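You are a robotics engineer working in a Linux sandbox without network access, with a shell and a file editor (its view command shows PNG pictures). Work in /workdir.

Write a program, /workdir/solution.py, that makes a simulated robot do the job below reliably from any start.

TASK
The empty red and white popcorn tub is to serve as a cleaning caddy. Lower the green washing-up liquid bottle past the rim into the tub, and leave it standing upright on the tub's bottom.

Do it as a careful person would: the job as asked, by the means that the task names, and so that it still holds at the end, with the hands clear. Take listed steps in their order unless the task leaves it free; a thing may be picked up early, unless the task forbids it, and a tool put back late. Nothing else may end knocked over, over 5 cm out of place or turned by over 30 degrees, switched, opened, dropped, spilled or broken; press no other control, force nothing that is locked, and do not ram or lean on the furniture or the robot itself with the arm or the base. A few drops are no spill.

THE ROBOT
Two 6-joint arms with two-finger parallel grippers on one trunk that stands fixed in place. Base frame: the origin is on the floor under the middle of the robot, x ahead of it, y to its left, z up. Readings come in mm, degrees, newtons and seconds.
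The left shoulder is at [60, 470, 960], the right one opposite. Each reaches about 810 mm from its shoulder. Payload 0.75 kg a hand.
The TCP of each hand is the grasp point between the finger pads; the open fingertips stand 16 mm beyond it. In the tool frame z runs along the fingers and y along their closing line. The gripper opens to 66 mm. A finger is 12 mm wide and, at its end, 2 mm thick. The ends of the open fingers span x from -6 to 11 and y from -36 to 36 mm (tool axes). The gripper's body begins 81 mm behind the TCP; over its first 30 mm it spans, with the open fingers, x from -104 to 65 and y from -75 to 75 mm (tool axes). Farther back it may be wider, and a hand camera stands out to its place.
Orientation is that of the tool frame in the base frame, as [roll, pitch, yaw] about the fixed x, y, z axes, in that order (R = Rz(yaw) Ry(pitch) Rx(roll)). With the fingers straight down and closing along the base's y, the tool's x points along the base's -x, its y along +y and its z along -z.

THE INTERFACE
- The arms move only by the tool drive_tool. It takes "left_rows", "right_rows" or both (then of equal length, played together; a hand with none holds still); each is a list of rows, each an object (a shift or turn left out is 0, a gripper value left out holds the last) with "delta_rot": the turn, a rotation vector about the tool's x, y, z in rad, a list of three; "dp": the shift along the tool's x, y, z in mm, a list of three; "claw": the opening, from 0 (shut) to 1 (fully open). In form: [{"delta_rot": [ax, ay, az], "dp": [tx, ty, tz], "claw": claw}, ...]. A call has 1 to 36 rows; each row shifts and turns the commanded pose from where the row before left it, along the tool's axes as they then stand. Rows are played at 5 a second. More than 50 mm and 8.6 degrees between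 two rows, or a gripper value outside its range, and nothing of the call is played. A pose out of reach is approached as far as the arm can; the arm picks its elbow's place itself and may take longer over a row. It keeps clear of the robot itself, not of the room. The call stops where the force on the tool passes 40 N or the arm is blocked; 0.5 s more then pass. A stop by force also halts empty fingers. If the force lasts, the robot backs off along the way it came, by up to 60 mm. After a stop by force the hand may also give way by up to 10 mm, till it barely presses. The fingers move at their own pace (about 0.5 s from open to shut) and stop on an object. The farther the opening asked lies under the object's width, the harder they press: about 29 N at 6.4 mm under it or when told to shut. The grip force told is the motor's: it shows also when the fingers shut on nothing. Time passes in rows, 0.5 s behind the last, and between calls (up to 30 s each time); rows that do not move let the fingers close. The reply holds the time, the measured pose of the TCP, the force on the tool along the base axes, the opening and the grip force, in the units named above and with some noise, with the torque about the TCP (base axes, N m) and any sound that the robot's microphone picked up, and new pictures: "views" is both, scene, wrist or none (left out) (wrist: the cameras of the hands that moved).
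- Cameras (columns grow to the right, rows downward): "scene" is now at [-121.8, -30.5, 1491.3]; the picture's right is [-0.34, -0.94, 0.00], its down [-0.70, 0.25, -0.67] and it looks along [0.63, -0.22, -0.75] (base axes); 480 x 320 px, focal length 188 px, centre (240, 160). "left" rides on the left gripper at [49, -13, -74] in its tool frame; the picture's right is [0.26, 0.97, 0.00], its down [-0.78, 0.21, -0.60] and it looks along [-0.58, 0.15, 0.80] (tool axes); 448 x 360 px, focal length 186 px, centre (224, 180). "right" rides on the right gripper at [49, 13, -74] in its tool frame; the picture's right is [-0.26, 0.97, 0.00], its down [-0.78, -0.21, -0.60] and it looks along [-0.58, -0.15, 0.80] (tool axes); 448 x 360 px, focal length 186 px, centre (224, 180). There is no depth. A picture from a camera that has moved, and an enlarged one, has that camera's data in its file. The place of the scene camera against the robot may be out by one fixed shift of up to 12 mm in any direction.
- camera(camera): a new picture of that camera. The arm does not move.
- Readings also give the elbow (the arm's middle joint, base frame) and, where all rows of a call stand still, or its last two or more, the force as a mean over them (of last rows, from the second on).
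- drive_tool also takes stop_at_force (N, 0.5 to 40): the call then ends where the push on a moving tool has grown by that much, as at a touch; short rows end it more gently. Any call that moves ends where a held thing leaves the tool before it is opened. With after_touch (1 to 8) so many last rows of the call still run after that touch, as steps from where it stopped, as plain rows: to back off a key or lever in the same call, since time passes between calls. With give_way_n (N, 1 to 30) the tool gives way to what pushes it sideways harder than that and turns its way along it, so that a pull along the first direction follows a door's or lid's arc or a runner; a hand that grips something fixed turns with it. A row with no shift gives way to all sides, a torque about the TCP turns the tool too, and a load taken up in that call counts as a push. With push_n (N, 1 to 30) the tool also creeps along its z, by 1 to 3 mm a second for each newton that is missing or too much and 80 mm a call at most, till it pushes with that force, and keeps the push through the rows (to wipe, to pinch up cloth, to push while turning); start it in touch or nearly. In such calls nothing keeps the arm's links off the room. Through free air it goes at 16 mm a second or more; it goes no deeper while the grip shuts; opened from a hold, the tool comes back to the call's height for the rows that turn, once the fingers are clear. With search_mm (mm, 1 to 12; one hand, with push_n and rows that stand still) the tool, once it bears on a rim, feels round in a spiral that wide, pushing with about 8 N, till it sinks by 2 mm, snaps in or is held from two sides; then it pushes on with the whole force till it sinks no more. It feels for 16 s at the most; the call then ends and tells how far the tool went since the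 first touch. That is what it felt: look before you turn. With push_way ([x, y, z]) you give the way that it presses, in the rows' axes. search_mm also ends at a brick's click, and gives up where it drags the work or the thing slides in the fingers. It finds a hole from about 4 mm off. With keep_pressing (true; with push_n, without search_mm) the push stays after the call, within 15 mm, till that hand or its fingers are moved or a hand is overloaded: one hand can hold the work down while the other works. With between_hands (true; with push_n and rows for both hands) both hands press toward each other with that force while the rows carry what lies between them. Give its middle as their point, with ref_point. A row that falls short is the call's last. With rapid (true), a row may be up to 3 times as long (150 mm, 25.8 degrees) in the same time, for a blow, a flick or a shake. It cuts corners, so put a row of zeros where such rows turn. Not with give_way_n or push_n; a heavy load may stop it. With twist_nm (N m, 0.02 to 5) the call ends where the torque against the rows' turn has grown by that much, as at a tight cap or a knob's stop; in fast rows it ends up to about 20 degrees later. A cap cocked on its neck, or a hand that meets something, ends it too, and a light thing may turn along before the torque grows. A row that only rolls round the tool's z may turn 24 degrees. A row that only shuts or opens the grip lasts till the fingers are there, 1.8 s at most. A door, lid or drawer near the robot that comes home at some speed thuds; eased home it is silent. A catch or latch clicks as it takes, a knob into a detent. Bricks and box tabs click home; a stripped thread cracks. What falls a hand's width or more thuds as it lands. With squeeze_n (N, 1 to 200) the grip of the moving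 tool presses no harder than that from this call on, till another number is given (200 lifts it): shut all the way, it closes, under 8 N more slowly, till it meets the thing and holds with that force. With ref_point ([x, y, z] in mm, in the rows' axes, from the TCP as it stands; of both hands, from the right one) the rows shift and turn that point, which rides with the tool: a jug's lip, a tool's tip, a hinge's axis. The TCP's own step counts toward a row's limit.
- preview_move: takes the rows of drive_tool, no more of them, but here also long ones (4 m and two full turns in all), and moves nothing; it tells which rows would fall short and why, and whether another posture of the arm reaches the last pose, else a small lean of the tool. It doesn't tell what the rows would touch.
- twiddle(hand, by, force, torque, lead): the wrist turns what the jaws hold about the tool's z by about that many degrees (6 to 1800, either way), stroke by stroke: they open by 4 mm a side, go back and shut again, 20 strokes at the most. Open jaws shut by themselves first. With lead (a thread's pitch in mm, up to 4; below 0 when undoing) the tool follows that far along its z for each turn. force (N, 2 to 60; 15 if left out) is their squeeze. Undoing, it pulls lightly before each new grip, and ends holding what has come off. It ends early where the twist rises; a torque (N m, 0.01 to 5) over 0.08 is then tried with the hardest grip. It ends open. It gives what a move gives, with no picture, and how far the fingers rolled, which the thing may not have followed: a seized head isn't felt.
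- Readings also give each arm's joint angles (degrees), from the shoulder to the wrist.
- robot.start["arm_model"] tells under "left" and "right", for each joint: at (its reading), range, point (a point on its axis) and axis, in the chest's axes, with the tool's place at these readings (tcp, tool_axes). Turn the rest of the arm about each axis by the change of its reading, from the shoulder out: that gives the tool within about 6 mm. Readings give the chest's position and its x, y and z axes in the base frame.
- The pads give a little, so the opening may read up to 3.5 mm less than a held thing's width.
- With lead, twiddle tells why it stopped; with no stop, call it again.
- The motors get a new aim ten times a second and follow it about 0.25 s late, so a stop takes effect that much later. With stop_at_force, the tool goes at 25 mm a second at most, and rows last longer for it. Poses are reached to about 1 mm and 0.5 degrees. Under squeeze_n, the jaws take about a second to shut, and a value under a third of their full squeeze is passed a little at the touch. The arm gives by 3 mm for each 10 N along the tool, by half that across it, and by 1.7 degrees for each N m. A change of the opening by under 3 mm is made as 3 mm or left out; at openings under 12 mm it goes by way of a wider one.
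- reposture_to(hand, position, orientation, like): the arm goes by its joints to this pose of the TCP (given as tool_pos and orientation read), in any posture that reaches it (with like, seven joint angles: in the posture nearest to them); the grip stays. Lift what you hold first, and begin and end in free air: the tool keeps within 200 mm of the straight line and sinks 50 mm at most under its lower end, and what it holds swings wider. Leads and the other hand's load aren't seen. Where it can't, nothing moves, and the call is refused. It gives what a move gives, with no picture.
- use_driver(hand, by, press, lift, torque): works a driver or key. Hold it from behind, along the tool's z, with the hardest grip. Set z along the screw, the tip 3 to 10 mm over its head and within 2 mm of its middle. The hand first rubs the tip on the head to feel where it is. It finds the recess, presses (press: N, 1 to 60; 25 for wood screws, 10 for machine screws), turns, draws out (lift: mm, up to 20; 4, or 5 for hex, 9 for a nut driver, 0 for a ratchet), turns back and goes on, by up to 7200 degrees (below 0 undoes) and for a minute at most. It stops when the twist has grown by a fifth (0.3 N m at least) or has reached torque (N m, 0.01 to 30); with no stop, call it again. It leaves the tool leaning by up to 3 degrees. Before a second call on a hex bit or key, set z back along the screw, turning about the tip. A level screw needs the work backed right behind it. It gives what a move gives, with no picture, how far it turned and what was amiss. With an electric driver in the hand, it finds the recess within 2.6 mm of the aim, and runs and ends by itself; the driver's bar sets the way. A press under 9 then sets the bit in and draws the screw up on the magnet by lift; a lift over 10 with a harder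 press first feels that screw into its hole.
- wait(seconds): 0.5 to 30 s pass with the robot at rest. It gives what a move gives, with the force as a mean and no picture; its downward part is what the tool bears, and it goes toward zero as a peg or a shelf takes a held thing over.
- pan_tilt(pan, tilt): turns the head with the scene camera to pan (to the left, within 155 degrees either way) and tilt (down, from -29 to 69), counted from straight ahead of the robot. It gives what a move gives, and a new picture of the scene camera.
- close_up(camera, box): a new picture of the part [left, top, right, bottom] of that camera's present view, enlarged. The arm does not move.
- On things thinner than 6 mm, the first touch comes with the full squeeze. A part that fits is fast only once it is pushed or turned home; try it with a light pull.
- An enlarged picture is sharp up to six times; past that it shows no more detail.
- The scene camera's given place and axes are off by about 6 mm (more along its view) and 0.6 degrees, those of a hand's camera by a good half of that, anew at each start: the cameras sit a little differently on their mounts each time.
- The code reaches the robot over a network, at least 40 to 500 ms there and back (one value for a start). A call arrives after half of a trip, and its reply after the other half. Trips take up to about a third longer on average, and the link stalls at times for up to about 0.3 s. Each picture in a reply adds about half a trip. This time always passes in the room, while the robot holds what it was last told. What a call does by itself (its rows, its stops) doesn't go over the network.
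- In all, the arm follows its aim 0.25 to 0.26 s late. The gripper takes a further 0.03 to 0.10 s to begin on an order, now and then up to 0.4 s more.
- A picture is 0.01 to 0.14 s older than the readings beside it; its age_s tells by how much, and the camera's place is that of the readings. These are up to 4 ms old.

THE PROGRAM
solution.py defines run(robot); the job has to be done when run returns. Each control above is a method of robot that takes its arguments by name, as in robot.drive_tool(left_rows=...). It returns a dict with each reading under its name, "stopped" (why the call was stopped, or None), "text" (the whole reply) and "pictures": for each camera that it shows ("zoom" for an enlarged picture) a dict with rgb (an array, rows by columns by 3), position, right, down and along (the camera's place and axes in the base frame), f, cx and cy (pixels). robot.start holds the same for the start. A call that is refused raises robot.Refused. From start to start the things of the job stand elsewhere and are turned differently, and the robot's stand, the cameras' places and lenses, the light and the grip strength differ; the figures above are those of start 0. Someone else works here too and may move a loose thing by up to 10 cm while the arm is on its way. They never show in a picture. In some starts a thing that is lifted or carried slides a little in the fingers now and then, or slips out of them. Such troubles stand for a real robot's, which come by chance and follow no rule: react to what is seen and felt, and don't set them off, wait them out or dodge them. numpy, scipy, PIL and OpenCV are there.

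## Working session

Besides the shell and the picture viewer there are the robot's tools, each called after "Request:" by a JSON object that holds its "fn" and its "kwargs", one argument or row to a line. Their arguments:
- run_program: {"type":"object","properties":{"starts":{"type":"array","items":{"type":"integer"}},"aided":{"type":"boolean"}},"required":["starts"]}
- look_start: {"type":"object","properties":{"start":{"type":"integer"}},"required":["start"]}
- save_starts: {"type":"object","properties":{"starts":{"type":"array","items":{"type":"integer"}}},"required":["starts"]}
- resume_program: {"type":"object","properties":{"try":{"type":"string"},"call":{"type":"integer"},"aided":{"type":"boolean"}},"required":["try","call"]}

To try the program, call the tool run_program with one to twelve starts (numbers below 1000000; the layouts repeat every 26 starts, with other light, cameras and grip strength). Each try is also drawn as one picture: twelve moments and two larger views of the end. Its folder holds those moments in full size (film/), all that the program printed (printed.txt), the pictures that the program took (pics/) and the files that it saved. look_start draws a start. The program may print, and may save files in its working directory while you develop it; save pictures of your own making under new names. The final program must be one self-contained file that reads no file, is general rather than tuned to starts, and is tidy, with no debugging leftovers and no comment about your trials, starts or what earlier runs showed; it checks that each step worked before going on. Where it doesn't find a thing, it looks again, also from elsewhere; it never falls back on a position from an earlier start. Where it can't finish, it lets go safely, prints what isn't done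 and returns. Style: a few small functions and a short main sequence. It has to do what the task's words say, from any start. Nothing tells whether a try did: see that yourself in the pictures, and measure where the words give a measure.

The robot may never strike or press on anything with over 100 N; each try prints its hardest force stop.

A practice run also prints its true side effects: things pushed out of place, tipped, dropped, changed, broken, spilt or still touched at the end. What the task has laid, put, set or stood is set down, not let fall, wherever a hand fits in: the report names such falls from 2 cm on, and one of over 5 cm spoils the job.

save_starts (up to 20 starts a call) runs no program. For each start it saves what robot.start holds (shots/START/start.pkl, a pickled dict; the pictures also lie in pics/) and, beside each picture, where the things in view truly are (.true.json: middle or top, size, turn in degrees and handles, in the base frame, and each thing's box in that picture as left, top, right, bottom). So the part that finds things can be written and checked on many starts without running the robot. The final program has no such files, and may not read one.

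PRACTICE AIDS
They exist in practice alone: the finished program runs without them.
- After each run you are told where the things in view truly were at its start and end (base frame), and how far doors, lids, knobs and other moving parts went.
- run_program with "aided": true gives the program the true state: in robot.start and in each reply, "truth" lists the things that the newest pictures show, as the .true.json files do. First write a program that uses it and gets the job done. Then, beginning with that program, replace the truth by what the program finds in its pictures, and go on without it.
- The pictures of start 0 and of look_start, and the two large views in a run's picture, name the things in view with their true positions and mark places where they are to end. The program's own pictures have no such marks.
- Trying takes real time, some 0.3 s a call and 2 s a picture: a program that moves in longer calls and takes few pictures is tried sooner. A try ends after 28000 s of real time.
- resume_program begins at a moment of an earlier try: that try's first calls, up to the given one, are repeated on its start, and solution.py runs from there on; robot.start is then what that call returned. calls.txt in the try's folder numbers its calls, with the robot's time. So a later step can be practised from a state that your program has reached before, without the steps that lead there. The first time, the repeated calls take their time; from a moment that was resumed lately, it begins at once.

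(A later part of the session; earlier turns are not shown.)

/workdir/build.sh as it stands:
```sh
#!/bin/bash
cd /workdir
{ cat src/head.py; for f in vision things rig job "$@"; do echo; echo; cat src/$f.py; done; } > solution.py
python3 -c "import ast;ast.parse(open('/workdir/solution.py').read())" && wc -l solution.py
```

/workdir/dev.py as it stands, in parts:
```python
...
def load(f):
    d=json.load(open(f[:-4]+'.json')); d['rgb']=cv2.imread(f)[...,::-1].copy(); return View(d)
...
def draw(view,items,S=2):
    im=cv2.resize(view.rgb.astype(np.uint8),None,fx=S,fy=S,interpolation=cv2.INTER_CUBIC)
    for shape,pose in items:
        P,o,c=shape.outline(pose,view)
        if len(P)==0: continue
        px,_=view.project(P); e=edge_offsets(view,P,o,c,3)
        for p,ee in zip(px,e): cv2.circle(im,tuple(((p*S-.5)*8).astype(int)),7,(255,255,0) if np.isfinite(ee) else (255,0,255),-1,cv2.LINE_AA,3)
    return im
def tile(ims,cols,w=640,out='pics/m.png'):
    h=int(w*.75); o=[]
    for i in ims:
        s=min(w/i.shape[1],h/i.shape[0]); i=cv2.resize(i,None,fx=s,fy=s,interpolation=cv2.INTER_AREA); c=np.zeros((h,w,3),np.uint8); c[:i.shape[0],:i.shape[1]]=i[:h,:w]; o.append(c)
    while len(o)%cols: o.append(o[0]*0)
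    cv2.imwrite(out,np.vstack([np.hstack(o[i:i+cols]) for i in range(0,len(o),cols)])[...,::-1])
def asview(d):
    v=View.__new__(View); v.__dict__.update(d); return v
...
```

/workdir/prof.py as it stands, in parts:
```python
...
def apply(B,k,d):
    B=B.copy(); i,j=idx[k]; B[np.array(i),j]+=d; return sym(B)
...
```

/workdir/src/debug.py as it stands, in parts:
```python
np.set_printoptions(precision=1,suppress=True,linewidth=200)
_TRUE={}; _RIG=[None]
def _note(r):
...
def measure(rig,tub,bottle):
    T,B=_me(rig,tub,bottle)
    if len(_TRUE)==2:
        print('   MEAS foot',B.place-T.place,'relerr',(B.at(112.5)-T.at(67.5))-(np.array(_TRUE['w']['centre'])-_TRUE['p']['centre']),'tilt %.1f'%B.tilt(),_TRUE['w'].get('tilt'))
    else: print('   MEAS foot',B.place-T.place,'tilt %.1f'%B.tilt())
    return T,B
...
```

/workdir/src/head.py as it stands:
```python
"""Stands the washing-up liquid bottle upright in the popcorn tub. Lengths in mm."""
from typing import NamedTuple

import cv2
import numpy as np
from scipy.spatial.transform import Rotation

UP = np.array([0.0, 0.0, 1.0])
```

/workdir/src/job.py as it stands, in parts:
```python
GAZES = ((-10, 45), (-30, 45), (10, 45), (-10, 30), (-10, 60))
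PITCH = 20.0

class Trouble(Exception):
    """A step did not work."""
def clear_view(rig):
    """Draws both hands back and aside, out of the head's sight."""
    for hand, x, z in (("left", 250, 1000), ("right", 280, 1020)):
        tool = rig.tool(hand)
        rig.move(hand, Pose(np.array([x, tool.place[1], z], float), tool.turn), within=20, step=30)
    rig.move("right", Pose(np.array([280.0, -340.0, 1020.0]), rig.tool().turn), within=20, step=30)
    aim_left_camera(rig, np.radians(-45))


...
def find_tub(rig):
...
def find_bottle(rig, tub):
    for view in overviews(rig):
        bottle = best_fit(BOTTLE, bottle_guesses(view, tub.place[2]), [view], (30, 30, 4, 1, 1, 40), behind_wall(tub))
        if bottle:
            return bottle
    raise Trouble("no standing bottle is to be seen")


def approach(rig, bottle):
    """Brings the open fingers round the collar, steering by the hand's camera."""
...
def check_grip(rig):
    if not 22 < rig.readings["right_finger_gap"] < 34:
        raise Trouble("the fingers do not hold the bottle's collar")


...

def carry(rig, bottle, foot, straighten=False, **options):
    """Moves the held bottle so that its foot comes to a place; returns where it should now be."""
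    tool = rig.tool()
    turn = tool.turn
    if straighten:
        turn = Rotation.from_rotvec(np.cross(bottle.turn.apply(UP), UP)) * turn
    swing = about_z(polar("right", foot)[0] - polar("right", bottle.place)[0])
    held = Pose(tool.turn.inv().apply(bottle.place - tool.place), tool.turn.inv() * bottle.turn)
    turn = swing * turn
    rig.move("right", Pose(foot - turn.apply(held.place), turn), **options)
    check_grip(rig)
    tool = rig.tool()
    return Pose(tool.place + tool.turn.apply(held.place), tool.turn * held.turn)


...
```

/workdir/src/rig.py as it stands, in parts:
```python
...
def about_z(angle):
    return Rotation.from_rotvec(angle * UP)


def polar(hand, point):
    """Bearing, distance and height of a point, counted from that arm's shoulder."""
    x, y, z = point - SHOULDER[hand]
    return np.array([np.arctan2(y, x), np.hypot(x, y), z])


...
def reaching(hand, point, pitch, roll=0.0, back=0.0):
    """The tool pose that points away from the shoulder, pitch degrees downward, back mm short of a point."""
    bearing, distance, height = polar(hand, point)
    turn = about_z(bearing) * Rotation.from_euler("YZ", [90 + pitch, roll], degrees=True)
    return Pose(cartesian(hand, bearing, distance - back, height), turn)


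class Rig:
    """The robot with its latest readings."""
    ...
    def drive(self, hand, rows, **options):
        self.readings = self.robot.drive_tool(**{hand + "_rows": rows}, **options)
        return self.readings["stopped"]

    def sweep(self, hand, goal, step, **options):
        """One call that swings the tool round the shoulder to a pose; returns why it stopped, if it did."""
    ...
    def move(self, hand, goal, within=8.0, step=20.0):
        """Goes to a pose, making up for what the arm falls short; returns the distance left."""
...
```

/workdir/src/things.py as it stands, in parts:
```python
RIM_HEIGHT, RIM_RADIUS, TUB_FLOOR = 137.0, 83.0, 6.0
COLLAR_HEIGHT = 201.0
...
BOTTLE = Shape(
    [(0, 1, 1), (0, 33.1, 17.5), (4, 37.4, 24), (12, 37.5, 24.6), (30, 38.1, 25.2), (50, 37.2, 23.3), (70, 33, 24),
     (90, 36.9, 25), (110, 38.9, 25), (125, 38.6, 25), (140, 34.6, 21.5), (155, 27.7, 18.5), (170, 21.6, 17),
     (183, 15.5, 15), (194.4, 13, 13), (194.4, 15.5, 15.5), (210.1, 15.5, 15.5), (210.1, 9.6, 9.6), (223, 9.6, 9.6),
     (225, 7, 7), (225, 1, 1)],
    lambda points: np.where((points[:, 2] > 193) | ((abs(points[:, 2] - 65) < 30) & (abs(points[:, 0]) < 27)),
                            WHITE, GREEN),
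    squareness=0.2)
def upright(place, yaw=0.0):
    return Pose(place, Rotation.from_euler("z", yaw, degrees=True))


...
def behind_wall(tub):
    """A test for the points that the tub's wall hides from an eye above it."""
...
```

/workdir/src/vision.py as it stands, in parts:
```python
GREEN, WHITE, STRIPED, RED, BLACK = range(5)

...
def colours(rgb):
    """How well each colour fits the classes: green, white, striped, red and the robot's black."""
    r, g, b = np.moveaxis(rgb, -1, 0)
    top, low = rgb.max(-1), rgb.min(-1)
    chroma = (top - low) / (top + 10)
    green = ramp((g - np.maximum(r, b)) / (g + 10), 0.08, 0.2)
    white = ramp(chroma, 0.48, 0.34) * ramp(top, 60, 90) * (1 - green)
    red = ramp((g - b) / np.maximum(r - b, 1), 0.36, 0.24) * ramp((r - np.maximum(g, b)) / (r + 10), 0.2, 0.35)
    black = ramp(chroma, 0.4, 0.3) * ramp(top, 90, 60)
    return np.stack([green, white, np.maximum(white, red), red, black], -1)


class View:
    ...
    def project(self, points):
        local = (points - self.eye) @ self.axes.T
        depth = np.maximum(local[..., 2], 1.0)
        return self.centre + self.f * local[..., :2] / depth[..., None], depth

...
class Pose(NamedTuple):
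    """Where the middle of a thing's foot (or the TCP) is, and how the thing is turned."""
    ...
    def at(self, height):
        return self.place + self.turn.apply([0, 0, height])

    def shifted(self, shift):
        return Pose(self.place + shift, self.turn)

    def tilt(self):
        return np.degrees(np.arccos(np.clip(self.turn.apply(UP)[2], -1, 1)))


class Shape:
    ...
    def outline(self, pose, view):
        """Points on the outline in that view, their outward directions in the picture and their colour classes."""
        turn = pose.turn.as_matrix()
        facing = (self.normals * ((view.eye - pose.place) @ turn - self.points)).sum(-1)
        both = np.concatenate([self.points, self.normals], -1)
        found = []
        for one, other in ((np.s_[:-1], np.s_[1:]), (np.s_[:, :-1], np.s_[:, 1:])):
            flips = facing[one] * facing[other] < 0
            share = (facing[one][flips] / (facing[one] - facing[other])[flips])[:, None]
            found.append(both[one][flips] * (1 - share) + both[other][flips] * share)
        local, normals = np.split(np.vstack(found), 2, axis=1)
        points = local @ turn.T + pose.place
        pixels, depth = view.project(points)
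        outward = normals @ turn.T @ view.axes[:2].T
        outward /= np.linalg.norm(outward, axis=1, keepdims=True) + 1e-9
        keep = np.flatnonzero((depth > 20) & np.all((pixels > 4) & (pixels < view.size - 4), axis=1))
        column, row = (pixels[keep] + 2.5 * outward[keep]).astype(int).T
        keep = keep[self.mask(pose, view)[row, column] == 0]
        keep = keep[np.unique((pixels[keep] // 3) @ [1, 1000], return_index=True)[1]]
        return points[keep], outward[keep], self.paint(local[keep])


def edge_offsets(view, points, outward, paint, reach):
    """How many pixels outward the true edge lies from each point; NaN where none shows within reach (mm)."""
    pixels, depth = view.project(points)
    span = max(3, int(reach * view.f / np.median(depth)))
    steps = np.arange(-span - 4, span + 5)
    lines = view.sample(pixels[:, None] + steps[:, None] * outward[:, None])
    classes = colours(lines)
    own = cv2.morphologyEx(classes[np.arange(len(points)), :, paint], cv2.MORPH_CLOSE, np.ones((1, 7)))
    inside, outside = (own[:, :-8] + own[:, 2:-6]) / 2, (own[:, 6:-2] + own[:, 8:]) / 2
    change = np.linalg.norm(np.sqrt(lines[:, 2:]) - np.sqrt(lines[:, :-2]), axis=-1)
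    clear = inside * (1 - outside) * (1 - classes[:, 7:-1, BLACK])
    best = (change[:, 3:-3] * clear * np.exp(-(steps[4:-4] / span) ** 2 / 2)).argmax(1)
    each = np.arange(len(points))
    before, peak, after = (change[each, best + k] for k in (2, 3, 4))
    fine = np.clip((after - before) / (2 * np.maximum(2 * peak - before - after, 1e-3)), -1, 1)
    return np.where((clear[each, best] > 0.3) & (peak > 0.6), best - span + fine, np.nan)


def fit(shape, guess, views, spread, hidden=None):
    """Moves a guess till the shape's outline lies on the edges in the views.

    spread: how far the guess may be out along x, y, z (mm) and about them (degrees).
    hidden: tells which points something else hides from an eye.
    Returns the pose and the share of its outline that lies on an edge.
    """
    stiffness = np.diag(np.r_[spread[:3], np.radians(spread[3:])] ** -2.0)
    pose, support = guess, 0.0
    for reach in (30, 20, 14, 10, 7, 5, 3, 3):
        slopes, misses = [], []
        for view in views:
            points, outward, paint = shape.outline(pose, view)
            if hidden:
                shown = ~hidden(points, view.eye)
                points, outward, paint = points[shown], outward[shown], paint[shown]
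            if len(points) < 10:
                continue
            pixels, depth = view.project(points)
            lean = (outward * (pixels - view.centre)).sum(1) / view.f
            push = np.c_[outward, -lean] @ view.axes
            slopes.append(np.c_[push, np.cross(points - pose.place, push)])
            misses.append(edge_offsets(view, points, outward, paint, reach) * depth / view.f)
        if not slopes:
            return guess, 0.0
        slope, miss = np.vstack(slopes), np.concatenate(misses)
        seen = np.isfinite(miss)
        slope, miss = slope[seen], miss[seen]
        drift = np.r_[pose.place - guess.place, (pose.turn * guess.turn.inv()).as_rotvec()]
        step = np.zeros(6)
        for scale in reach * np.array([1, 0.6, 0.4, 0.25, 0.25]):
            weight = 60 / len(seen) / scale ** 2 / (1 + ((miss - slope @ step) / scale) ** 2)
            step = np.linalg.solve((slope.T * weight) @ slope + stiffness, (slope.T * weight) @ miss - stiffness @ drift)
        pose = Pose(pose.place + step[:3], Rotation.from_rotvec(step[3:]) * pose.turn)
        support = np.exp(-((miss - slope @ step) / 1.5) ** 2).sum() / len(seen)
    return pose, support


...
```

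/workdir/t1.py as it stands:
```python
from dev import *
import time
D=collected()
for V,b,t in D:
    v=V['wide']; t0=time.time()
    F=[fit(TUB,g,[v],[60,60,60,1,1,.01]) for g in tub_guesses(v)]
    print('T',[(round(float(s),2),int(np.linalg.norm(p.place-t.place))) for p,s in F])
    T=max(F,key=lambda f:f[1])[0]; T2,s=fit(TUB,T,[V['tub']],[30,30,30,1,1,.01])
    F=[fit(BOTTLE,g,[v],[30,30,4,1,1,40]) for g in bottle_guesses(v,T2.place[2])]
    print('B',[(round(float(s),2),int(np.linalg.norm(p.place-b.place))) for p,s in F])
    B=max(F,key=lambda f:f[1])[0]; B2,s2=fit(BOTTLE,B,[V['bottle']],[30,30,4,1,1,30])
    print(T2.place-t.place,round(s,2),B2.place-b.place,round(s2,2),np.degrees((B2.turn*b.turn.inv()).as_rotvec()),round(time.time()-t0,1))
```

Request:
{"fn": "run_program", "kwargs": {
  "starts": [0,3,4],
  "aided": true
}}

```text
start 0: the program ran to its end; ended at 39 s after 35 calls; force stops 0; side effects: washing up liquid is still touched; picture: runs/010_start0/film.png
truly, at the start (base frame, mm): washing-up liquid middle [446.0, -256.0, 809.0], turned -140.0 degrees; maraca middle [484.0, -564.0, 999.0], turned -81.0 degrees; lamp pull chain middle [518.0, 135.0, 954.0], slid to -0.0 (shut 0.0, open 20.0); table lamp shade middle [522.0, 169.0, 1117.0], turned to -0.0 degrees (shut 0.0, open 360.0); table lamp middle [522.0, 153.0, 935.0], turned -90.0 degrees; popcorn tub middle [505.0, -72.0, 765.0], turned -175.0 degrees; ceramic cactus ornament middle [485.0, -521.0, 710.0], turned -90.0 degrees; tall glass middle [462.0, -660.0, 750.0], turned -90.0 degrees; colouring book middle [532.0, -557.0, 1288.0], turned -90.0 degrees; colouring book cover middle [532.0, -557.0, 1293.0], turned to -0.0 degrees (shut 0.0, open 175.0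); potted cactus middle [632.0, -692.0, 1034.0], turned -90.0 degrees; picture frame middle [597.0, -655.0, 740.0], turned -114.0 degrees; top chest drawer middle [472.0, -12.0, 563.0], slid to 0.0 (shut 0.0, open 190.0)
truly, at the end (base frame, mm): washing-up liquid middle [506.0, -73.0, 972.0], turned -130.0 degrees; lamp pull chain middle [518.0, 135.0, 954.0], slid to -0.0 (shut 0.0, open 20.0); table lamp shade middle [522.0, 169.0, 1117.0], turned to -0.0 degrees (shut 0.0, open 360.0); popcorn tub middle [505.0, -72.0, 765.0], turned -175.0 degrees; table lamp middle [522.0, 153.0, 935.0], turned -90.0 degrees
truly, parts that move: lamp pull chain slides from 0 (shut) to 20 (open) mm: -0 at the start, -0 to -0 on the way, -0 at the end; table lamp shade turns from 0 (shut) to 360 (open) degrees: -0 at the start, -0 to -0 on the way, -0 at the end; colouring book cover turns from 0 (shut) to 175 (open) degrees: -0 at the start, -0 to -0 on the way, -0 at the end; top chest drawer slides from 0 (shut) to 190 (open) mm: 0 at the start, 0 to 0 on the way, 0 at the end
 t4 n2 p [ 272.9 -343.2 1021. ] j [-0.1 82.7 30.8] F [-8.5 -5.6 -4.9] gap 65.9 
   fit p 1 0.70 [508.9 -67.8 778.9] tilt 1.5 | err [ 3.9  4.2 13.9] tilt 0
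   fit p 1 0.85 [511.6 -67.8 775.8] tilt 1.4 | err [ 6.6  4.2 10.8] tilt 0
   fit w 1 0.71 [ 453.6 -252.7  817.9] tilt 0.6 | err [7.6 3.3 8.9] tilt 0
  #13 t16 n12 p [ 334.  -316.9  977.4] j [-0.5 19.4  0.6] F [4.9 5.6 5.6] gap 65.9 
   fit w 1 0.68 [ 440.5 -256.2  810.8] tilt 4.6 | err [-5.5 -0.2  1.8] tilt 0
  #15 t18 n6 p [ 377.7 -290.6  917.7] j [  0.4 -47.4  -0.4] F [2.6 2.4 7.1] gap 65.9 
   fit w 1 0.89 [ 431.8 -237.4  805.9] tilt 2.5 | err [-14.2  18.6  -3.1] tilt 0
  #17 t20 n1 p [ 366.9 -271.6  907.3] j [  0.3 -50.    0. ] F [ 1.3 -1.   9.3] gap 65.9 
   fit w 1 0.81 [ 436.  -235.3  807.4] tilt 3.1 | err [-10.   20.7  -1.6] tilt 0
  #19 t22 n5 p [ 402.2 -250.9  895.8] j [ -0.7 -49.2   0.1] F [-9.7 -4.2  3.5] gap 65.9 
   fit w 1 0.88 [ 437.7 -237.6  806.8] tilt 3.3 | err [-8.3 18.4 -2.2] tilt 0
  #21 t24 n4 p [ 432.5 -235.7  894. ] j [  0.4 -45.5   0. ] F [-9.  -5.1  3.9] gap 65.9 
   fit w 1 0.86 [ 438.2 -240.4  806.2] tilt 2.9 | err [-7.8 15.6 -2.8] tilt 0
  #23 t25 n1 p [ 433.2 -236.4  893.9] j [  0.4 -45.5   0. ] F [-7.9 -4.1  5.5] gap 28.5 
  #24 t28 n12 p [ 432.3 -237.7 1042.9] j [ 3.5 -5.2 -3.3] F [  2.    1.9 -16. ] gap 27.8 
  #25 t29 n2 p [ 434.2 -235.6 1064.2] j [ 5.1 -5.  -5. ] F [  2.1   0.7 -15.6] gap 27.8 
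  #26 t32 n13 p [ 491.9 -114.1 1091.2] j [ 10.6  -0.4 -11. ] F [-14.2  -9.9  -7.9] gap 27.8 
  #27 t33 n4 p [ 498.4 -101.7 1087.2] j [ 10.7   0.6 -10.9] F [-13.8  -9.2  -8.3] gap 27.8 
  #28 t34 n3 p [ 514.1  -64.6 1073.3] j [ 1.3  3.6 -1.4] F [-15.2 -13.2  -8.9] gap 27.8 
   fit p 1 0.62 [512.1 -68.  775.9] tilt 0.4 | err [ 7.1  4.  10.9] tilt 0
   fit p 1 0.57 [523.7 -52.  749.3] tilt 1.9 | err [ 18.7  20.  -15.7] tilt 0
   fit w 2 0.41 [ 532.4  -67.8 1004.3] tilt 5.4 | err [10.4  2.2 13.3] tilt 4
   MEAS foot [ 13.9   8.4 183.9] relerr [ 3.1 -2.3  2.4] tilt 5.4 4
  #31 t36 n3 p [ 494.9  -54.  1052.3] j [-76.9   5.   74.4] F [ 8.   7.4 -5.5] gap 27.8 
  #32 t37 n1 p [ 490.7  -56.8 1040.8] j [-92.5   5.4  87.7] F [ 14.5  13.9 -10.4] gap 27.8 
  #33 t38 n1 p [ 488.8  -58.2 1054.9] j [-93.1   5.3  88.6] F [ 10.1  13.6 -10.3] gap 27.8 
   fit p 1 0.65 [511.5 -67.9 776.3] tilt 0.4 | err [ 6.5  4.1 11.3] tilt 0
   fit p 1 0.53 [524.1 -52.2 749.1] tilt 1.0 | err [ 19.1  19.8 -15.9] tilt 0
   fit w 2 0.37 | true [506.0, -73.0, 972.0]
Not done: the bottle is not to be seen at the tub

start 3: the program ran to its end; ended at 71 s after 51 calls; force stops 0; side effects: none; picture: runs/010_start3/film.png
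truly, at the start (base frame, mm): washing-up liquid middle [568.0, -143.0, 809.0], turned -85.0 degrees; maraca middle [534.0, -464.0, 999.0], turned -81.0 degrees; lamp pull chain middle [568.0, 235.0, 954.0], slid to -0.0 (shut 0.0, open 20.0); table lamp shade middle [572.0, 270.0, 1117.0], turned to -0.0 degrees (shut 0.0, open 360.0); popcorn tub middle [528.0, 50.0, 765.0], turned 5.0 degrees; ceramic cactus ornament middle [535.0, -421.0, 710.0], turned -90.0 degrees; maraca middle [612.0, -567.0, 999.0], turned -88.0 degrees; table lamp middle [572.0, 253.0, 935.0], turned -90.0 degrees; drinking straw middle [521.0, -561.0, 763.0], turned -90.0 degrees; tall glass middle [512.0, -560.0, 750.0], turned -90.0 degrees; colouring book middle [582.0, -457.0, 1288.0], turned -90.0 degrees; colouring book cover middle [582.0, -457.0, 1293.0], turned to -0.0 degrees (shut 0.0, open 175.0)
truly, at the end (base frame, mm): washing-up liquid middle [518.0, 55.0, 816.0], turned -69.0 degrees; popcorn tub middle [528.0, 50.0, 765.0], turned 5.0 degrees; lamp pull chain middle [568.0, 235.0, 954.0], slid to -0.0 (shut 0.0, open 20.0); table lamp shade middle [572.0, 270.0, 1117.0], turned to -0.0 degrees (shut 0.0, open 360.0); table lamp middle [572.0, 253.0, 935.0], turned -90.0 degrees; maraca middle [534.0, -464.0, 999.0], turned -81.0 degrees
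truly, parts that move: lamp pull chain slides from 0 (shut) to 20 (open) mm: -0 at the start, -0 to -0 on the way, -0 at the end; table lamp shade turns from 0 (shut) to 360 (open) degrees: -0 at the start, -0 to -0 on the way, -0 at the end; colouring book cover turns from 0 (shut) to 175 (open) degrees: -0 at the start, -0 to -0 on the way, -0 at the end; top chest drawer slides from 0 (shut) to 190 (open) mm: 0 at the start, 0 to 0 on the way, 0 at the end
2.6 1.4] gap 27.9 
   fit p 1 0.53 [511.6  49.6 771.8] tilt 0.3 | err [-16.4  -0.4   6.8] tilt 0
   fit p 1 0.68 [522.8  64.1 742. ] tilt 2.1 | err [ -5.2  14.1 -23. ] tilt 0
   fit w 2 0.45 [501.6  47.7 905.6] tilt 3.7 | err [-16.4  -0.3   7.6] tilt 3
   MEAS foot [-5.2  3.3 89. ] relerr [-0.3  0.1  0.8] tilt 3.7 3
  #35 t50 n5 p [519.9  49.4 929. ] j [ 1.8 -8.5 -1.5] F [3.2 2.  1.3] gap 27.9 
   fit p 1 0.54 [511.4  49.1 772.3] tilt 0.4 | err [-16.6  -0.9   7.3] tilt 0
   fit p 1 0.69 [522.6  64.2 742.9] tilt 2.9 | err [ -5.4  14.2 -22.1] tilt 0
   fit w 2 0.42 [522.7  34.2 842.5] tilt 4.5 | err [-13.3  -2.8   7.5] tilt 3
   MEAS foot [ 19.5 -12.3  25.6] relerr [ 2.9 -1.5  0.2] tilt 4.5 3
  #38 t53 n2 p [515.5  60.2 926.7] j [-19.3  -3.6  21.1] F [ -9.2 -18.8  -0.4] gap 27.9 
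  #39 t54 n1 p [516.2  60.9 927.7] j [-24.4  -2.5  26.6] F [ -6.5 -18.5   0.4] gap 27.9 
  #40 t55 n1 p [515.7  62.9 929.2] j [-27.1  -2.1  29.3] F [ -4.7 -16.8   1.9] gap 27.9 
   fit p 1 0.52 [511.9  49.2 772. ] tilt 0.5 | err [-16.1  -0.8   7. ] tilt 0
   fit p 1 0.70 [522.8  63.9 742.3] tilt 2.5 | err [ -5.2  13.9 -22.7] tilt 0
   fit w 2 0.40 [508.8  50.5 845.1] tilt 3.0 | err [-11.2  -3.5   8.1] tilt 2
   MEAS foot [ 2.4  1.2 28.3] relerr [ 4.5 -2.1  1.1] tilt 3.0 2
  #43 t60 n22 p [515.4  64.3 909. ] j [-18.9  -4.   20.7] F [-0.1 -2.1  1.2] gap 27.9 stopped in row 14 (right hand): the force on the tool changed by as much as was asked; the commanded pose now lies on the row's line, as far along as the tool got
   fit p 1 0.49 [511.8  49.6 771.8] tilt 0.3 | err [-16.2  -0.4   6.8] tilt 0
   fit p 1 0.71 [522.   64.8 743.1] tilt 3.1 | err [ -6.   14.8 -21.9] tilt 0
   fit w 2 0.41 [510.8  50.  823.3] tilt 1.6 | err [-11.2  -2.    7.3] tilt 2
   MEAS foot [ 1.7 -0.1  6.5] relerr [ 4.6 -1.5  0.5] tilt 1.6 2
  #46 t64 n2 p [515.   65.9 911.6] j [-17.   -4.7  19.2] F [-3.8 -6.1  3.4] gap 66.0 
  #47 t66 n7 p [481.8  23.4 918.8] j [ -1.5 -15.5   1.2] F [12.2 13.8 -5.1] gap 66.0 
  #48 t67 n2 p [481.3  24.2 938.6] j [ -0.1 -15.5   0.1] F [12.3 11.5 -7.6] gap 66.0 
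  #49 t70 n7 p [425.7 -37.9 997.4] j [-1.2 27.2  1.1] F [ 0.   0.8 -7.6] gap 66.0 
   fit p 1 0.64 [511.5  49.7 771.9] tilt 0.3 | err [-16.5  -0.3   6.9] tilt 0
   fit p 1 0.71 [522.6  64.2 742.5] tilt 2.7 | err [ -5.4  14.2 -22.5] tilt 0
   fit w 2 0.53 [500.3  57.3 822.9] tilt 1.6 | err [-17.7   2.3   6.9] tilt 0
   MEAS foot [-12.8  10.6   6.1] relerr [-1.5  2.7  0.1] tilt 1.6 0
end [-12.8  10.6   6.1] 1.6132951241053655

start 4: the program ran to its end; ended at 53 s after 52 calls; force stops 0; side effects: none; picture: runs/010_start4/film.png
truly, at the start (base frame, mm): washing-up liquid middle [511.0, -129.0, 809.0], turned 179.0 degrees; maraca middle [534.0, -464.0, 999.0], turned -81.0 degrees; lamp pull chain middle [568.0, 235.0, 954.0], slid to -0.0 (shut 0.0, open 20.0); popcorn tub middle [523.0, 35.0, 765.0], turned -66.0 degrees; ceramic cactus ornament middle [535.0, -421.0, 710.0], turned -90.0 degrees; table lamp shade middle [572.0, 269.0, 1117.0], turned to -0.0 degrees (shut 0.0, open 360.0); table lamp middle [572.0, 253.0, 935.0], turned -90.0 degrees; tall glass middle [512.0, -560.0, 750.0], turned -90.0 degrees; colouring book middle [582.0, -457.0, 1288.0], turned -90.0 degrees; colouring book cover middle [582.0, -457.0, 1293.0], turned to -0.0 degrees (shut 0.0, open 175.0); potted cactus middle [682.0, -592.0, 1034.0], turned -90.0 degrees; picture frame middle [647.0, -555.0, 740.0], turned -114.0 degrees; top chest drawer middle [522.0, 88.0, 563.0], slid to 0.0 (shut 0.0, open 190.0)
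truly, at the end (base frame, mm): washing-up liquid middle [513.0, 39.0, 816.0], turned -170.0 degrees; popcorn tub middle [523.0, 35.0, 765.0], turned -66.0 degrees; lamp pull chain middle [568.0, 235.0, 954.0], slid to -0.0 (shut 0.0, open 20.0); table lamp shade middle [572.0, 269.0, 1117.0], turned to -0.0 degrees (shut 0.0, open 360.0); table lamp middle [572.0, 253.0, 935.0], turned -90.0 degrees; maraca middle [534.0, -464.0, 999.0], turned -81.0 degrees
truly, parts that move: lamp pull chain slides from 0 (shut) to 20 (open) mm: -0 at the start, -0 to -0 on the way, -0 at the end; table lamp shade turns from 0 (shut) to 360 (open) degrees: -0 at the start, -0 to -0 on the way, -0 at the end; colouring book cover turns from 0 (shut) to 175 (open) degrees: -0 at the start, -0 to -0 on the way, -0 at the end; top chest drawer slides from 0 (shut) to 190 (open) mm: 0 at the start, 0 to 0 on the way, 0 at the end
#33 t38 n6 p [530.7  39.6 988.8] j [ 9.8  3.3 -9.7] F [-0.3 -0.1  2.6] gap 26.9 
  #34 t38 n1 p [530.2  36.3 979.8] j [ 11.3   2.9 -11.2] F [ 3.9  3.3 -0.5] gap 26.9 
   fit p 1 0.67 [517.3  41.5 770.9] tilt 0.2 | err [-5.7  6.5  5.9] tilt 0
   fit p 1 0.60 [522.9  46.1 759.1] tilt 0.3 | err [-0.1 11.1 -5.9] tilt 0
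   fit w 2 0.47 [516.9  41.9 899. ] tilt 1.6 | err [-8.1  7.9  7. ] tilt 1
   MEAS foot [-3.2  1.7 83.1] relerr [-2.5  1.3  1.1] tilt 1.6 1
  #37 t40 n4 p [531.8  36.5 965.6] j [ 12.5   0.7 -12.3] F [1.9 2.4 1.6] gap 26.9 
  #38 t42 n3 p [534.8  34.6 925.2] j [-5.1 -4.3  5.2] F [0.6 2.9 1. ] gap 26.9 
   fit p 1 0.64 [517.5  41.5 770.7] tilt 0.2 | err [-5.5  6.5  5.7] tilt 0
   fit p 1 0.59 [523.3  45.5 758.8] tilt 0.6 | err [ 0.3 10.5 -6.2] tilt 0
   fit w 2 0.45 [527.   37.4 844.8] tilt 2.6 | err [-1.   3.4  5.8] tilt 1
   MEAS foot [12.7 -8.1 29.2] relerr [ 4.4 -3.3  0.1] tilt 2.6 1
  #41 t43 n1 p [529.1  35.7 919.8] j [-22.8  -5.9  25. ] F [ 1.1  4.8 -1.3] gap 26.9 
   fit p 1 0.63 [517.4  41.5 771.1] tilt 0.2 | err [-5.6  6.5  6.1] tilt 0
   fit p 1 0.62 [522.8  46.2 759.3] tilt 0.5 | err [-0.2 11.2 -5.7] tilt 0
   fit w 2 0.44 [515.4  41.8 838.8] tilt 1.0 | err [-2.6  3.8  6.8] tilt 3
   MEAS foot [-4.  -0.  22.7] relerr [ 2.8 -2.8  0.7] tilt 1.0 3
  #44 t46 n19 p [528.4  35.  909.9] j [-19.   -7.2  20.6] F [-1.8 -0.6 -1. ] gap 26.9 stopped in row 7 (right hand): the force on the tool changed by as much as was asked; the commanded pose now lies on the row's line, as far along as the tool got
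   fit p 1 0.63 [517.   41.4 771.4] tilt 0.1 | err [-6.   6.4  6.4] tilt 0
   fit p 1 0.61 [522.6  46.1 759.1] tilt 0.9 | err [-0.4 11.1 -5.9] tilt 0
   fit w 2 0.46 [515.2  41.1 829.4] tilt 0.8 | err [-2.8  4.1  6.4] tilt 3
   MEAS foot [-3.3 -1.1 13. ] relerr [ 3.1 -2.5  0. ] tilt 0.8 3
  #47 t48 n2 p [528.5  35.4 910.6] j [-18.2  -7.4  19.8] F [-1.4 -3.4  1.5] gap 66.1 
  #48 t50 n7 p [493.5  -6.6 923.3] j [ -2.2 -17.4   2. ] F [13.3 11.7 -6.3] gap 66.1 
  #49 t51 n2 p [490.9  -4.7 936.5] j [  0.2 -17.6  -0.3] F [12.1 11.6 -6.9] gap 66.1 
  #50 t53 n7 p [433.8 -66.4 995.5] j [-0.6 25.   0.8] F [ 1.  -0.3 -8.3] gap 66.1 
   fit p 1 0.73 [517.   41.5 771.4] tilt 0.1 | err [-6.   6.5  6.4] tilt 0
   fit p 1 0.63 [522.8  46.1 758.9] tilt 0.6 | err [-0.2 11.1 -6.1] tilt 0
   fit w 2 0.66 [505.4  47.1 822.5] tilt 2.1 | err [-7.6  8.1  6.5] tilt 0
   MEAS foot [-12.9   9.3   6.2] relerr [-1.7  1.5  0.1] tilt 2.1 0
end [-12.9   9.3   6.2] 2.052591301386955
```

```bash
cd /workdir && cat >> dev.py <<'E'
def logs(run):
    out=[]
    for k,r,vs,t in pickle.load(open(f'runs/{run}/log.pkl','rb')):
        for v in vs: v['rgb']=v['rgb'].astype(np.float32)
        out.append((k,r and Pose(r[0],Rotation.from_rotvec(r[1])),[asview(v) for v in vs],t))
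    return out
E
cat > v3.py <<'E'
from dev import *
import sys
ims=[]
for run,idx in (('010_start0',[0]),('010_start3',[1,4]),):
    L=[l for l in logs(run) if len(l[2])==2]
    for i in idx:
        k,p,vs,t=L[i]
        for v in vs: ims.append(draw(v,[(BOTTLE,p)],3))
tile([ims[i] for i in (0,2,4,1,3,5)],3,660)
E
python3 v3.py
```

```text
(no output)
```

View /workdir/pics/m.png

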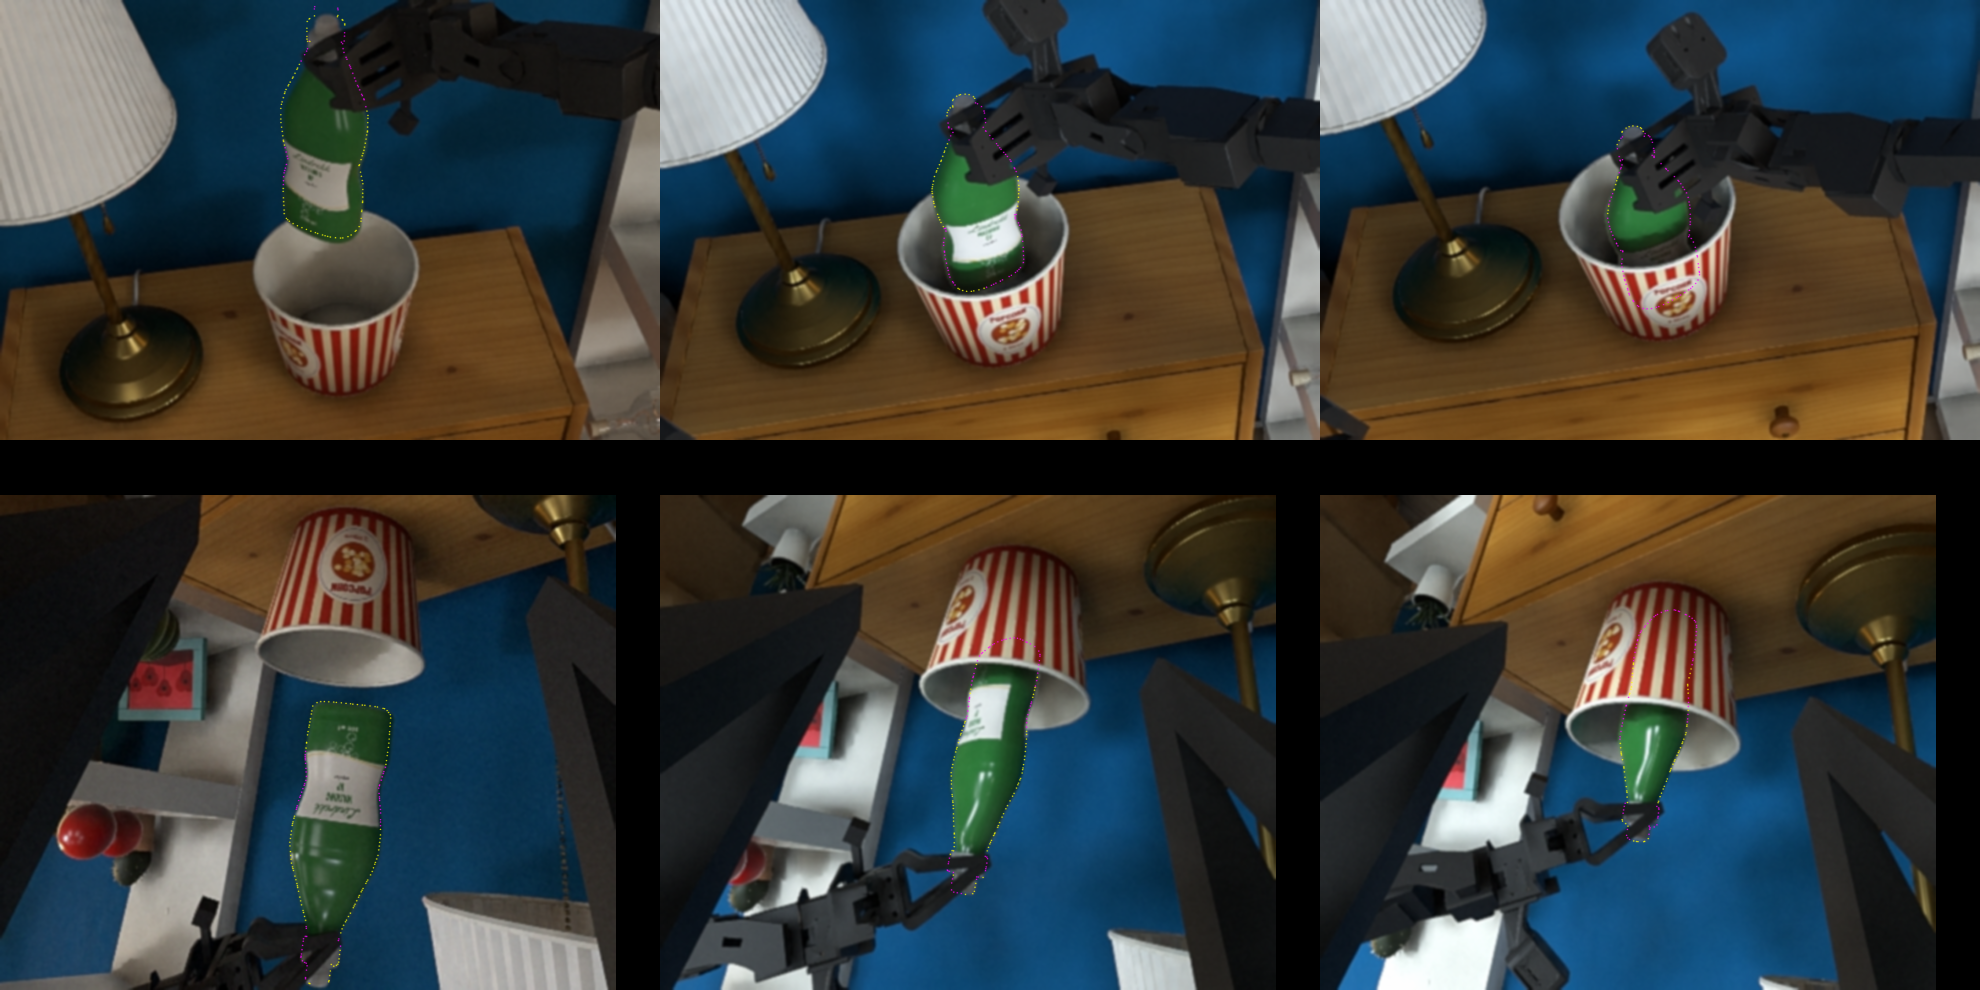

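```bash
cd /workdir && python3 - <<'E'
s=open('src/vision.py').read()
s=s.replace("GREEN, WHITE, STRIPED, RED, BLACK = range(5)","GREEN, WHITE, RED, BLACK, STRIPED, LABELLED = range(6)")
s=s.replace('"""How well each colour fits the classes: green, white, striped, red and the robot\'s black."""','"""How well each colour fits each of the colour classes."""')
s=s.replace("np.stack([green, white, np.maximum(white, red), red, black], -1)","np.stack([green, white, red, black, np.maximum(white, red), np.maximum(white, green)], -1)")
s=s.replace('''    """How many pixels outward the true edge lies from each point; NaN where none shows within reach (mm)."""''',
'''    """How far outward (mm) the true edge lies from each point, NaN where none shows within reach,
    and which of the points the black robot covers."""''')
s=s.replace('''    return np.where((clear[each, best] > 0.3) & (peak > 0.6), best - span + fine, np.nan)''',
'''    offsets = np.where((clear[each, best] > 0.3) & (peak > 0.6), (best - span + fine) * depth / view.f, np.nan)
    return offsets, np.isnan(offsets) & (classes[:, [span + 1, span + 7], BLACK].max(1) > 0.5)''')
s=s.replace("slopes, misses = [], []","slopes, misses, covered = [], [], 0")
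s=s.replace('''            pixels, depth = view.project(points)
            lean = (outward * (pixels - view.centre)).sum(1) / view.f''','''            lean = (outward * (view.project(points)[0] - view.centre)).sum(1) / view.f''')
s=s.replace('''            misses.append(edge_offsets(view, points, outward, paint, reach) * depth / view.f)''','''            offsets, dark = edge_offsets(view, points, outward, paint, reach)
            misses.append(offsets)
            covered += dark.sum()''')
s=s.replace("** 2).sum() / len(seen)","** 2).sum() / max(len(seen) - covered, len(seen) / 2)")
s=s.replace("the share of its outline that lies","the share of its visible outline that lies")
open('src/vision.py','w').write(s)
s=open('src/things.py').read()
s=s.replace('''    lambda points: np.where((points[:, 2] > 193) | ((abs(points[:, 2] - 65) < 30) & (abs(points[:, 0]) < 27)),
                            WHITE, GREEN),''','''    lambda points: np.select([points[:, 2] > 193, abs(points[:, 2] - 65) < 33], [WHITE, LABELLED], GREEN),''')
open('src/things.py','w').write(s)
s=open('dev.py').read()
s=s.replace("e=edge_offsets(view,P,o,c,3)","e,_=edge_offsets(view,P,o,c,3)")
open('dev.py','w').write(s)
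E
python3 t1.py | cut -c1-200; cat > t2.py <<'E'
from dev import *
import sys
for run in sys.argv[1:]:
    T=None
    for k,p,vs,t in logs(run):
        if k=='p' and p is not None and vs[0].eye[2]>1400: T=upright(p.place)
        if len(vs)==2 and p is not None:
            o=[]
            for V in (vs,vs[:1],vs[1:]):
                q,s=fit(BOTTLE,p,V,(30,30,20,5,5,10),behind_wall(T))
                o+=[round(s,2),(q.at(112.5)-T.at(67.5))-(np.array(t['w']['centre'])-t['p']['centre']),round(q.tilt(),1)]
            print(run,*o,t['w']['tilt'])
E
python3 t2.py 010_start0 010_start3 010_start4
```

```text
T [(0.7, 14), (0.68, 13), (0.0, 2388), (0.0, 3041)]
B [(0.78, 10), (0.79, 10), (0.78, 10), (0.77, 11), (0.77, 11), (0.77, 11)]
[-0.2 -0.4 11.6] 0.86 [ 0.  -1.3  9.8] 0.88 [ -0.3   0.7 178.8] 0.2
T [(0.69, 9), (0.68, 9), (0.0, 1272), (0.0, 1674)]
B [(0.79, 9), (0.78, 9), (0.79, 9), (0.76, 9), (0.78, 9), (0.79, 9), (0.09, 367), (0.09, 366), (0.09, 363), (0.17, 358), (0.1, 350), (0.15, 360)]
[5.1 1.3 6. ] 0.8 [7.4 1.3 5.9] 0.85 [  -0.1   -1.3 -178.2] 0.3
T [(0.74, 13), (0.74, 13), (0.07, 1245), (0.07, 1602), (0.05, 1058), (0.07, 1401), (0.11, 2523), (0.16, 3203)]
B [(0.54, 16), (0.55, 16), (0.55, 15), (0.53, 15), (0.55, 16), (0.54, 15), (0.09, 326), (0.08, 322), (0.08, 349), (0.14, 316), (0.14, 315), (0.1, 330), (0.07, 212), (0.03, 249), (0.08, 213), (0.09, 21
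[ 0.3 11.3 -8.1] 0.81 [  3.2  11.  -11.8] 0.69 [  0.8  -0.1 177.6] 0.4
T [(0.7, 23), (0.7, 23), (0.06, 1060), (0.05, 1384), (0.04, 1208), (0.09, 1560)]
B [(0.62, 24), (0.62, 24), (0.61, 24), (0.61, 24), (0.62, 24), (0.62, 24), (0.08, 343), (0.07, 339), (0.09, 341), (0.11, 327), (0.1, 327), (0.14, 331)]
[ 13.6 -16.7   9.8] 0.81 [ 12.7 -17.9  11.1] 0.72 [ -1.5   0.6 177.9] 0.3
T [(0.63, 19), (0.63, 20), (0.0, 1034), (0.16, 1415), (0.15, 2944), (0.06, 3700)]
B [(0.57, 17), (0.59, 17), (0.57, 17), (0.58, 17), (0.58, 17), (0.57, 17), (0.13, 261), (0.12, 261), (0.11, 251), (0.12, 259), (0.14, 260), (0.16, 251), (0.14, 288), (0.09, 306), (0.09, 302), (0.13, 2
[ 5.6 14.5  0.2] 0.89 [ 8.3 15.1 -3.1] 0.71 [ 0.   0.1 -2.5] 0.4
T [(0.71, 20), (0.7, 20), (0.0, 1496), (0.14, 1943), (0.09, 1500), (0.04, 1948), (0.0, 4993), (0.0, 6179)]
B [(0.7, 18), (0.7, 18), (0.72, 18), (0.7, 19), (0.7, 18), (0.71, 18), (0.08, 356), (0.09, 358), (0.1, 363), (0.14, 358), (0.14, 357), (0.15, 362)]
[-13.1   6.5  14.4] 0.81 [-9.9  6.1 12.1] 0.84 [  -0.8   -0.7 -179.1] 0.3
T [(0.68, 4), (0.68, 4), (0.05, 895), (0.09, 1171), (0.0, 4173), (0.0, 5184), (0.0, 2139), (0.05, 2723)]
B [(0.66, 6), (0.65, 6), (0.65, 6), (0.65, 6), (0.65, 6), (0.66, 6), (0.09, 341), (0.07, 332), (0.06, 335), (0.13, 333), (0.1, 332), (0.11, 333)]
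[-3.   1.5 -4.2] 0.84 [-5.3  2.4 -2.1] 0.76 [  -0.3   -0.5 -177.3] 0.3
010_start0 0.56 [ 3.1 -2.3  2.4] 5.8 0.84 [-2.5 -2.2 -2.3] 4.4 0.78 [ 1.4 -0.2  3.4] 7.3 4
010_start3 0.78 [-0.4  0.2 -0.2] 3.7 0.82 [-3.2  0.2  1.5] 3.7 0.85 [ 1.8 -1.8  0.9] 5.8 4
010_start3 0.73 [-1.2  0.6  0.7] 3.6 0.62 [3.3 1.  0.5] 5.7 0.77 [ 6.  -5.1  0.5] 3.5 3
010_start3 0.79 [ 3.2 -1.3  0.6] 4.9 0.53 [13.7  0.3 -7. ] 6.0 0.85 [ 9.2 -5.9  0.3] 7.6 3
010_start3 0.78 [ 5.  -2.3  1.4] 3.5 0.38 [ 7.8 -0.7 -2.8] 2.5 0.86 [ 9.7 -6.2  0.1] 2.9 2
010_start3 0.77 [ 5.1 -1.7  0.5] 1.9 0.45 [ 9.9 -1.8 -2.1] 2.9 0.92 [10.4 -5.9 -1.3] 0.7 2
010_start3 0.75 [-1.5  2.5 -0.1] 1.6 0.68 [-1.1  1.2 -3.6] 2.6 0.89 [ 0.5  1.2 -0.4] 2.0 0
010_start4 0.77 [-1.  -1.1 -0.6] 2.8 0.73 [ 8.4  0.3 -6.6] 1.8 0.9 [-0.2 -1.8 -0. ] 4.2 2
010_start4 0.78 [ 0.2 -1.1 -0.7] 0.4 0.73 [ 2.3 -0.9 -2. ] 1.1 0.9 [-0.6 -0.3  0.3] 3.4 1
010_start4 0.61 [-3.   1.6  1. ] 2.0 0.54 [11.3  3.8 -9.6] 2.4 0.76 [ 0.9 -1.6  0.5] 4.0 1
010_start4 0.8 [ 4.6 -3.4  0.1] 2.8 0.58 [ 7.7 -2.7 -4.3] 2.2 0.93 [ 3.6 -2.4 -0.2] 0.7 1
010_start4 0.81 [ 3.1 -3.   0.7] 0.8 0.6 [ 3.6 -3.5  5. ] 1.4 0.92 [ 0.3 -0.6  0.7] 2.2 3
010_start4 0.87 [ 3.6 -2.9 -0. ] 0.7 0.57 [ 20.9   3.7 -14.1] 2.2 0.94 [-5.8  4.8  2.1] 1.6 3
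010_start4 0.76 [-1.6  1.4  0.1] 2.0 0.53 [ 8.4  2.3 -9.7] 2.2 0.89 [-0.5  0.5 -0.4] 1.9 0
```

```bash
cd /workdir && python3 - <<'E'
s=open('src/job.py').read()
a=s.index("def carry(")
s=s[:a]+'''def carry(rig, bottle, foot, straighten=False):
    """Moves the held bottle so that its foot comes to a place; returns where it should now be."""
    tool = rig.tool()
    held = Pose(tool.turn.inv().apply(bottle.place - tool.place), tool.turn.inv() * bottle.turn)
    if straighten:
        ahead, aside, _ = about_z(-polar("right", tool.place)[0]).apply(bottle.turn.apply(UP))
        rig.attitude = rig.attitude + np.degrees([-ahead, aside])
    place = foot
    for _ in range(3):
        goal = reaching("right", place, *rig.attitude)
        place = foot - goal.turn.apply(held.place)
    rig.move("right", goal, within=5, step=15)
    check_grip(rig)
    tool = rig.tool()
    return Pose(tool.place + tool.turn.apply(held.place), tool.turn * held.turn)


def pick_up(rig, bottle):
    bottle = approach(rig, bottle)
    rig.drive("right", [{"claw": 0}])
    check_grip(rig)
    rig.attitude = np.array([PITCH, 0.0])
    bottle = upright(bottle.at(COLLAR_HEIGHT) - COLLAR_HEIGHT * UP, bottle.turn.as_euler("zyx", degrees=True)[0])
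    return carry(rig, bottle, bottle.at(RIM_HEIGHT + 35))


def lower(rig, tub, bottle):
    """Takes the bottle over the tub and down to just above its bottom, centring it at each height."""
    for height in (RIM_HEIGHT + 30, 85, 28):
        for turn in range(4):
            bottle = carry(rig, bottle, tub.at(height), straighten=turn > 0 and bottle.tilt() > 4)
            tub, bottle = measure(rig, tub, bottle)
            miss = bottle.place - tub.at(height)
            if np.linalg.norm(miss[:2]) < 10 and abs(miss[2]) < 12 and bottle.tilt() < 6:
                break
        else:
            raise Trouble("the bottle does not come over the middle of the tub")
    return tub, bottle


def set_down(rig, tub, bottle):
    for _ in range(3):
        drop = bottle.place[2] - tub.at(TUB_FLOOR)[2]
        before = rig.tool().place
        stopped = rig.sweep("right", rig.tool().shifted(-(drop + 20) * UP), step=2, stop_at_force=8)
        tub, bottle = measure(rig, tub, bottle.shifted(rig.tool().place - before))
        if stopped and bottle.place[2] < tub.at(TUB_FLOOR + 5)[2]:
            return tub, bottle
    raise Trouble("the bottle does not come to rest on the tub's bottom")


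def withdraw(rig):
    """Opens the hand and takes it up and back to its resting place."""
    rig.drive("right", [{"claw": 1}, {}])
    rig.move("right", reaching("right", rig.tool().place + 85 * UP, PITCH + 5, back=50), within=15, step=10)
    rig.move("right", reaching("right", REST, 60), within=25, step=30)


def stands_in(bottle, tub):
    offset = bottle.place - tub.at(TUB_FLOOR)
    return np.linalg.norm(offset[:2]) < 35 and abs(offset[2]) < 8 and bottle.tilt() < 6


def run(robot):
    rig = Rig(robot)
    clear_view(rig)
    for _ in range(3):
        try:
            tub = find_tub(rig)
            bottle = pick_up(rig, find_bottle(rig, tub))
            tub, bottle = set_down(rig, *lower(rig, tub, bottle))
            withdraw(rig)
            tub, bottle = measure(rig, tub, bottle)
            print("done" if stands_in(bottle, tub) else "NOT STANDING")
            return
        except Trouble as trouble:
            print("Not done:", trouble)
            if 8 < rig.readings["right_finger_gap"] < 50:
                return
            withdraw(rig)
'''
s=s.replace("PITCH = 20.0","PITCH = 12.0\nREST = np.array([280.0, -340.0, 1020.0])")
s=s.replace("Pose(np.array([280.0, -340.0, 1020.0]), rig.tool().turn)","Pose(REST, rig.tool().turn)")
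s=s.replace("if not 22 < rig","if not 8 < rig")
open('src/job.py','w').write(s)
s=open('src/debug.py').read()
s=s.replace("print(","_p(").replace("_TRUE={};","""_F=open('debug.txt','w')
def _p(*a): _print(*a,file=_F,flush=True)
_print=print
def print(*a): _print(*a); _p('>>>',*a)
_TRUE={};""")
open('src/debug.py','w').write(s)
E
./build.sh debug
```

```text
551 solution.py
```

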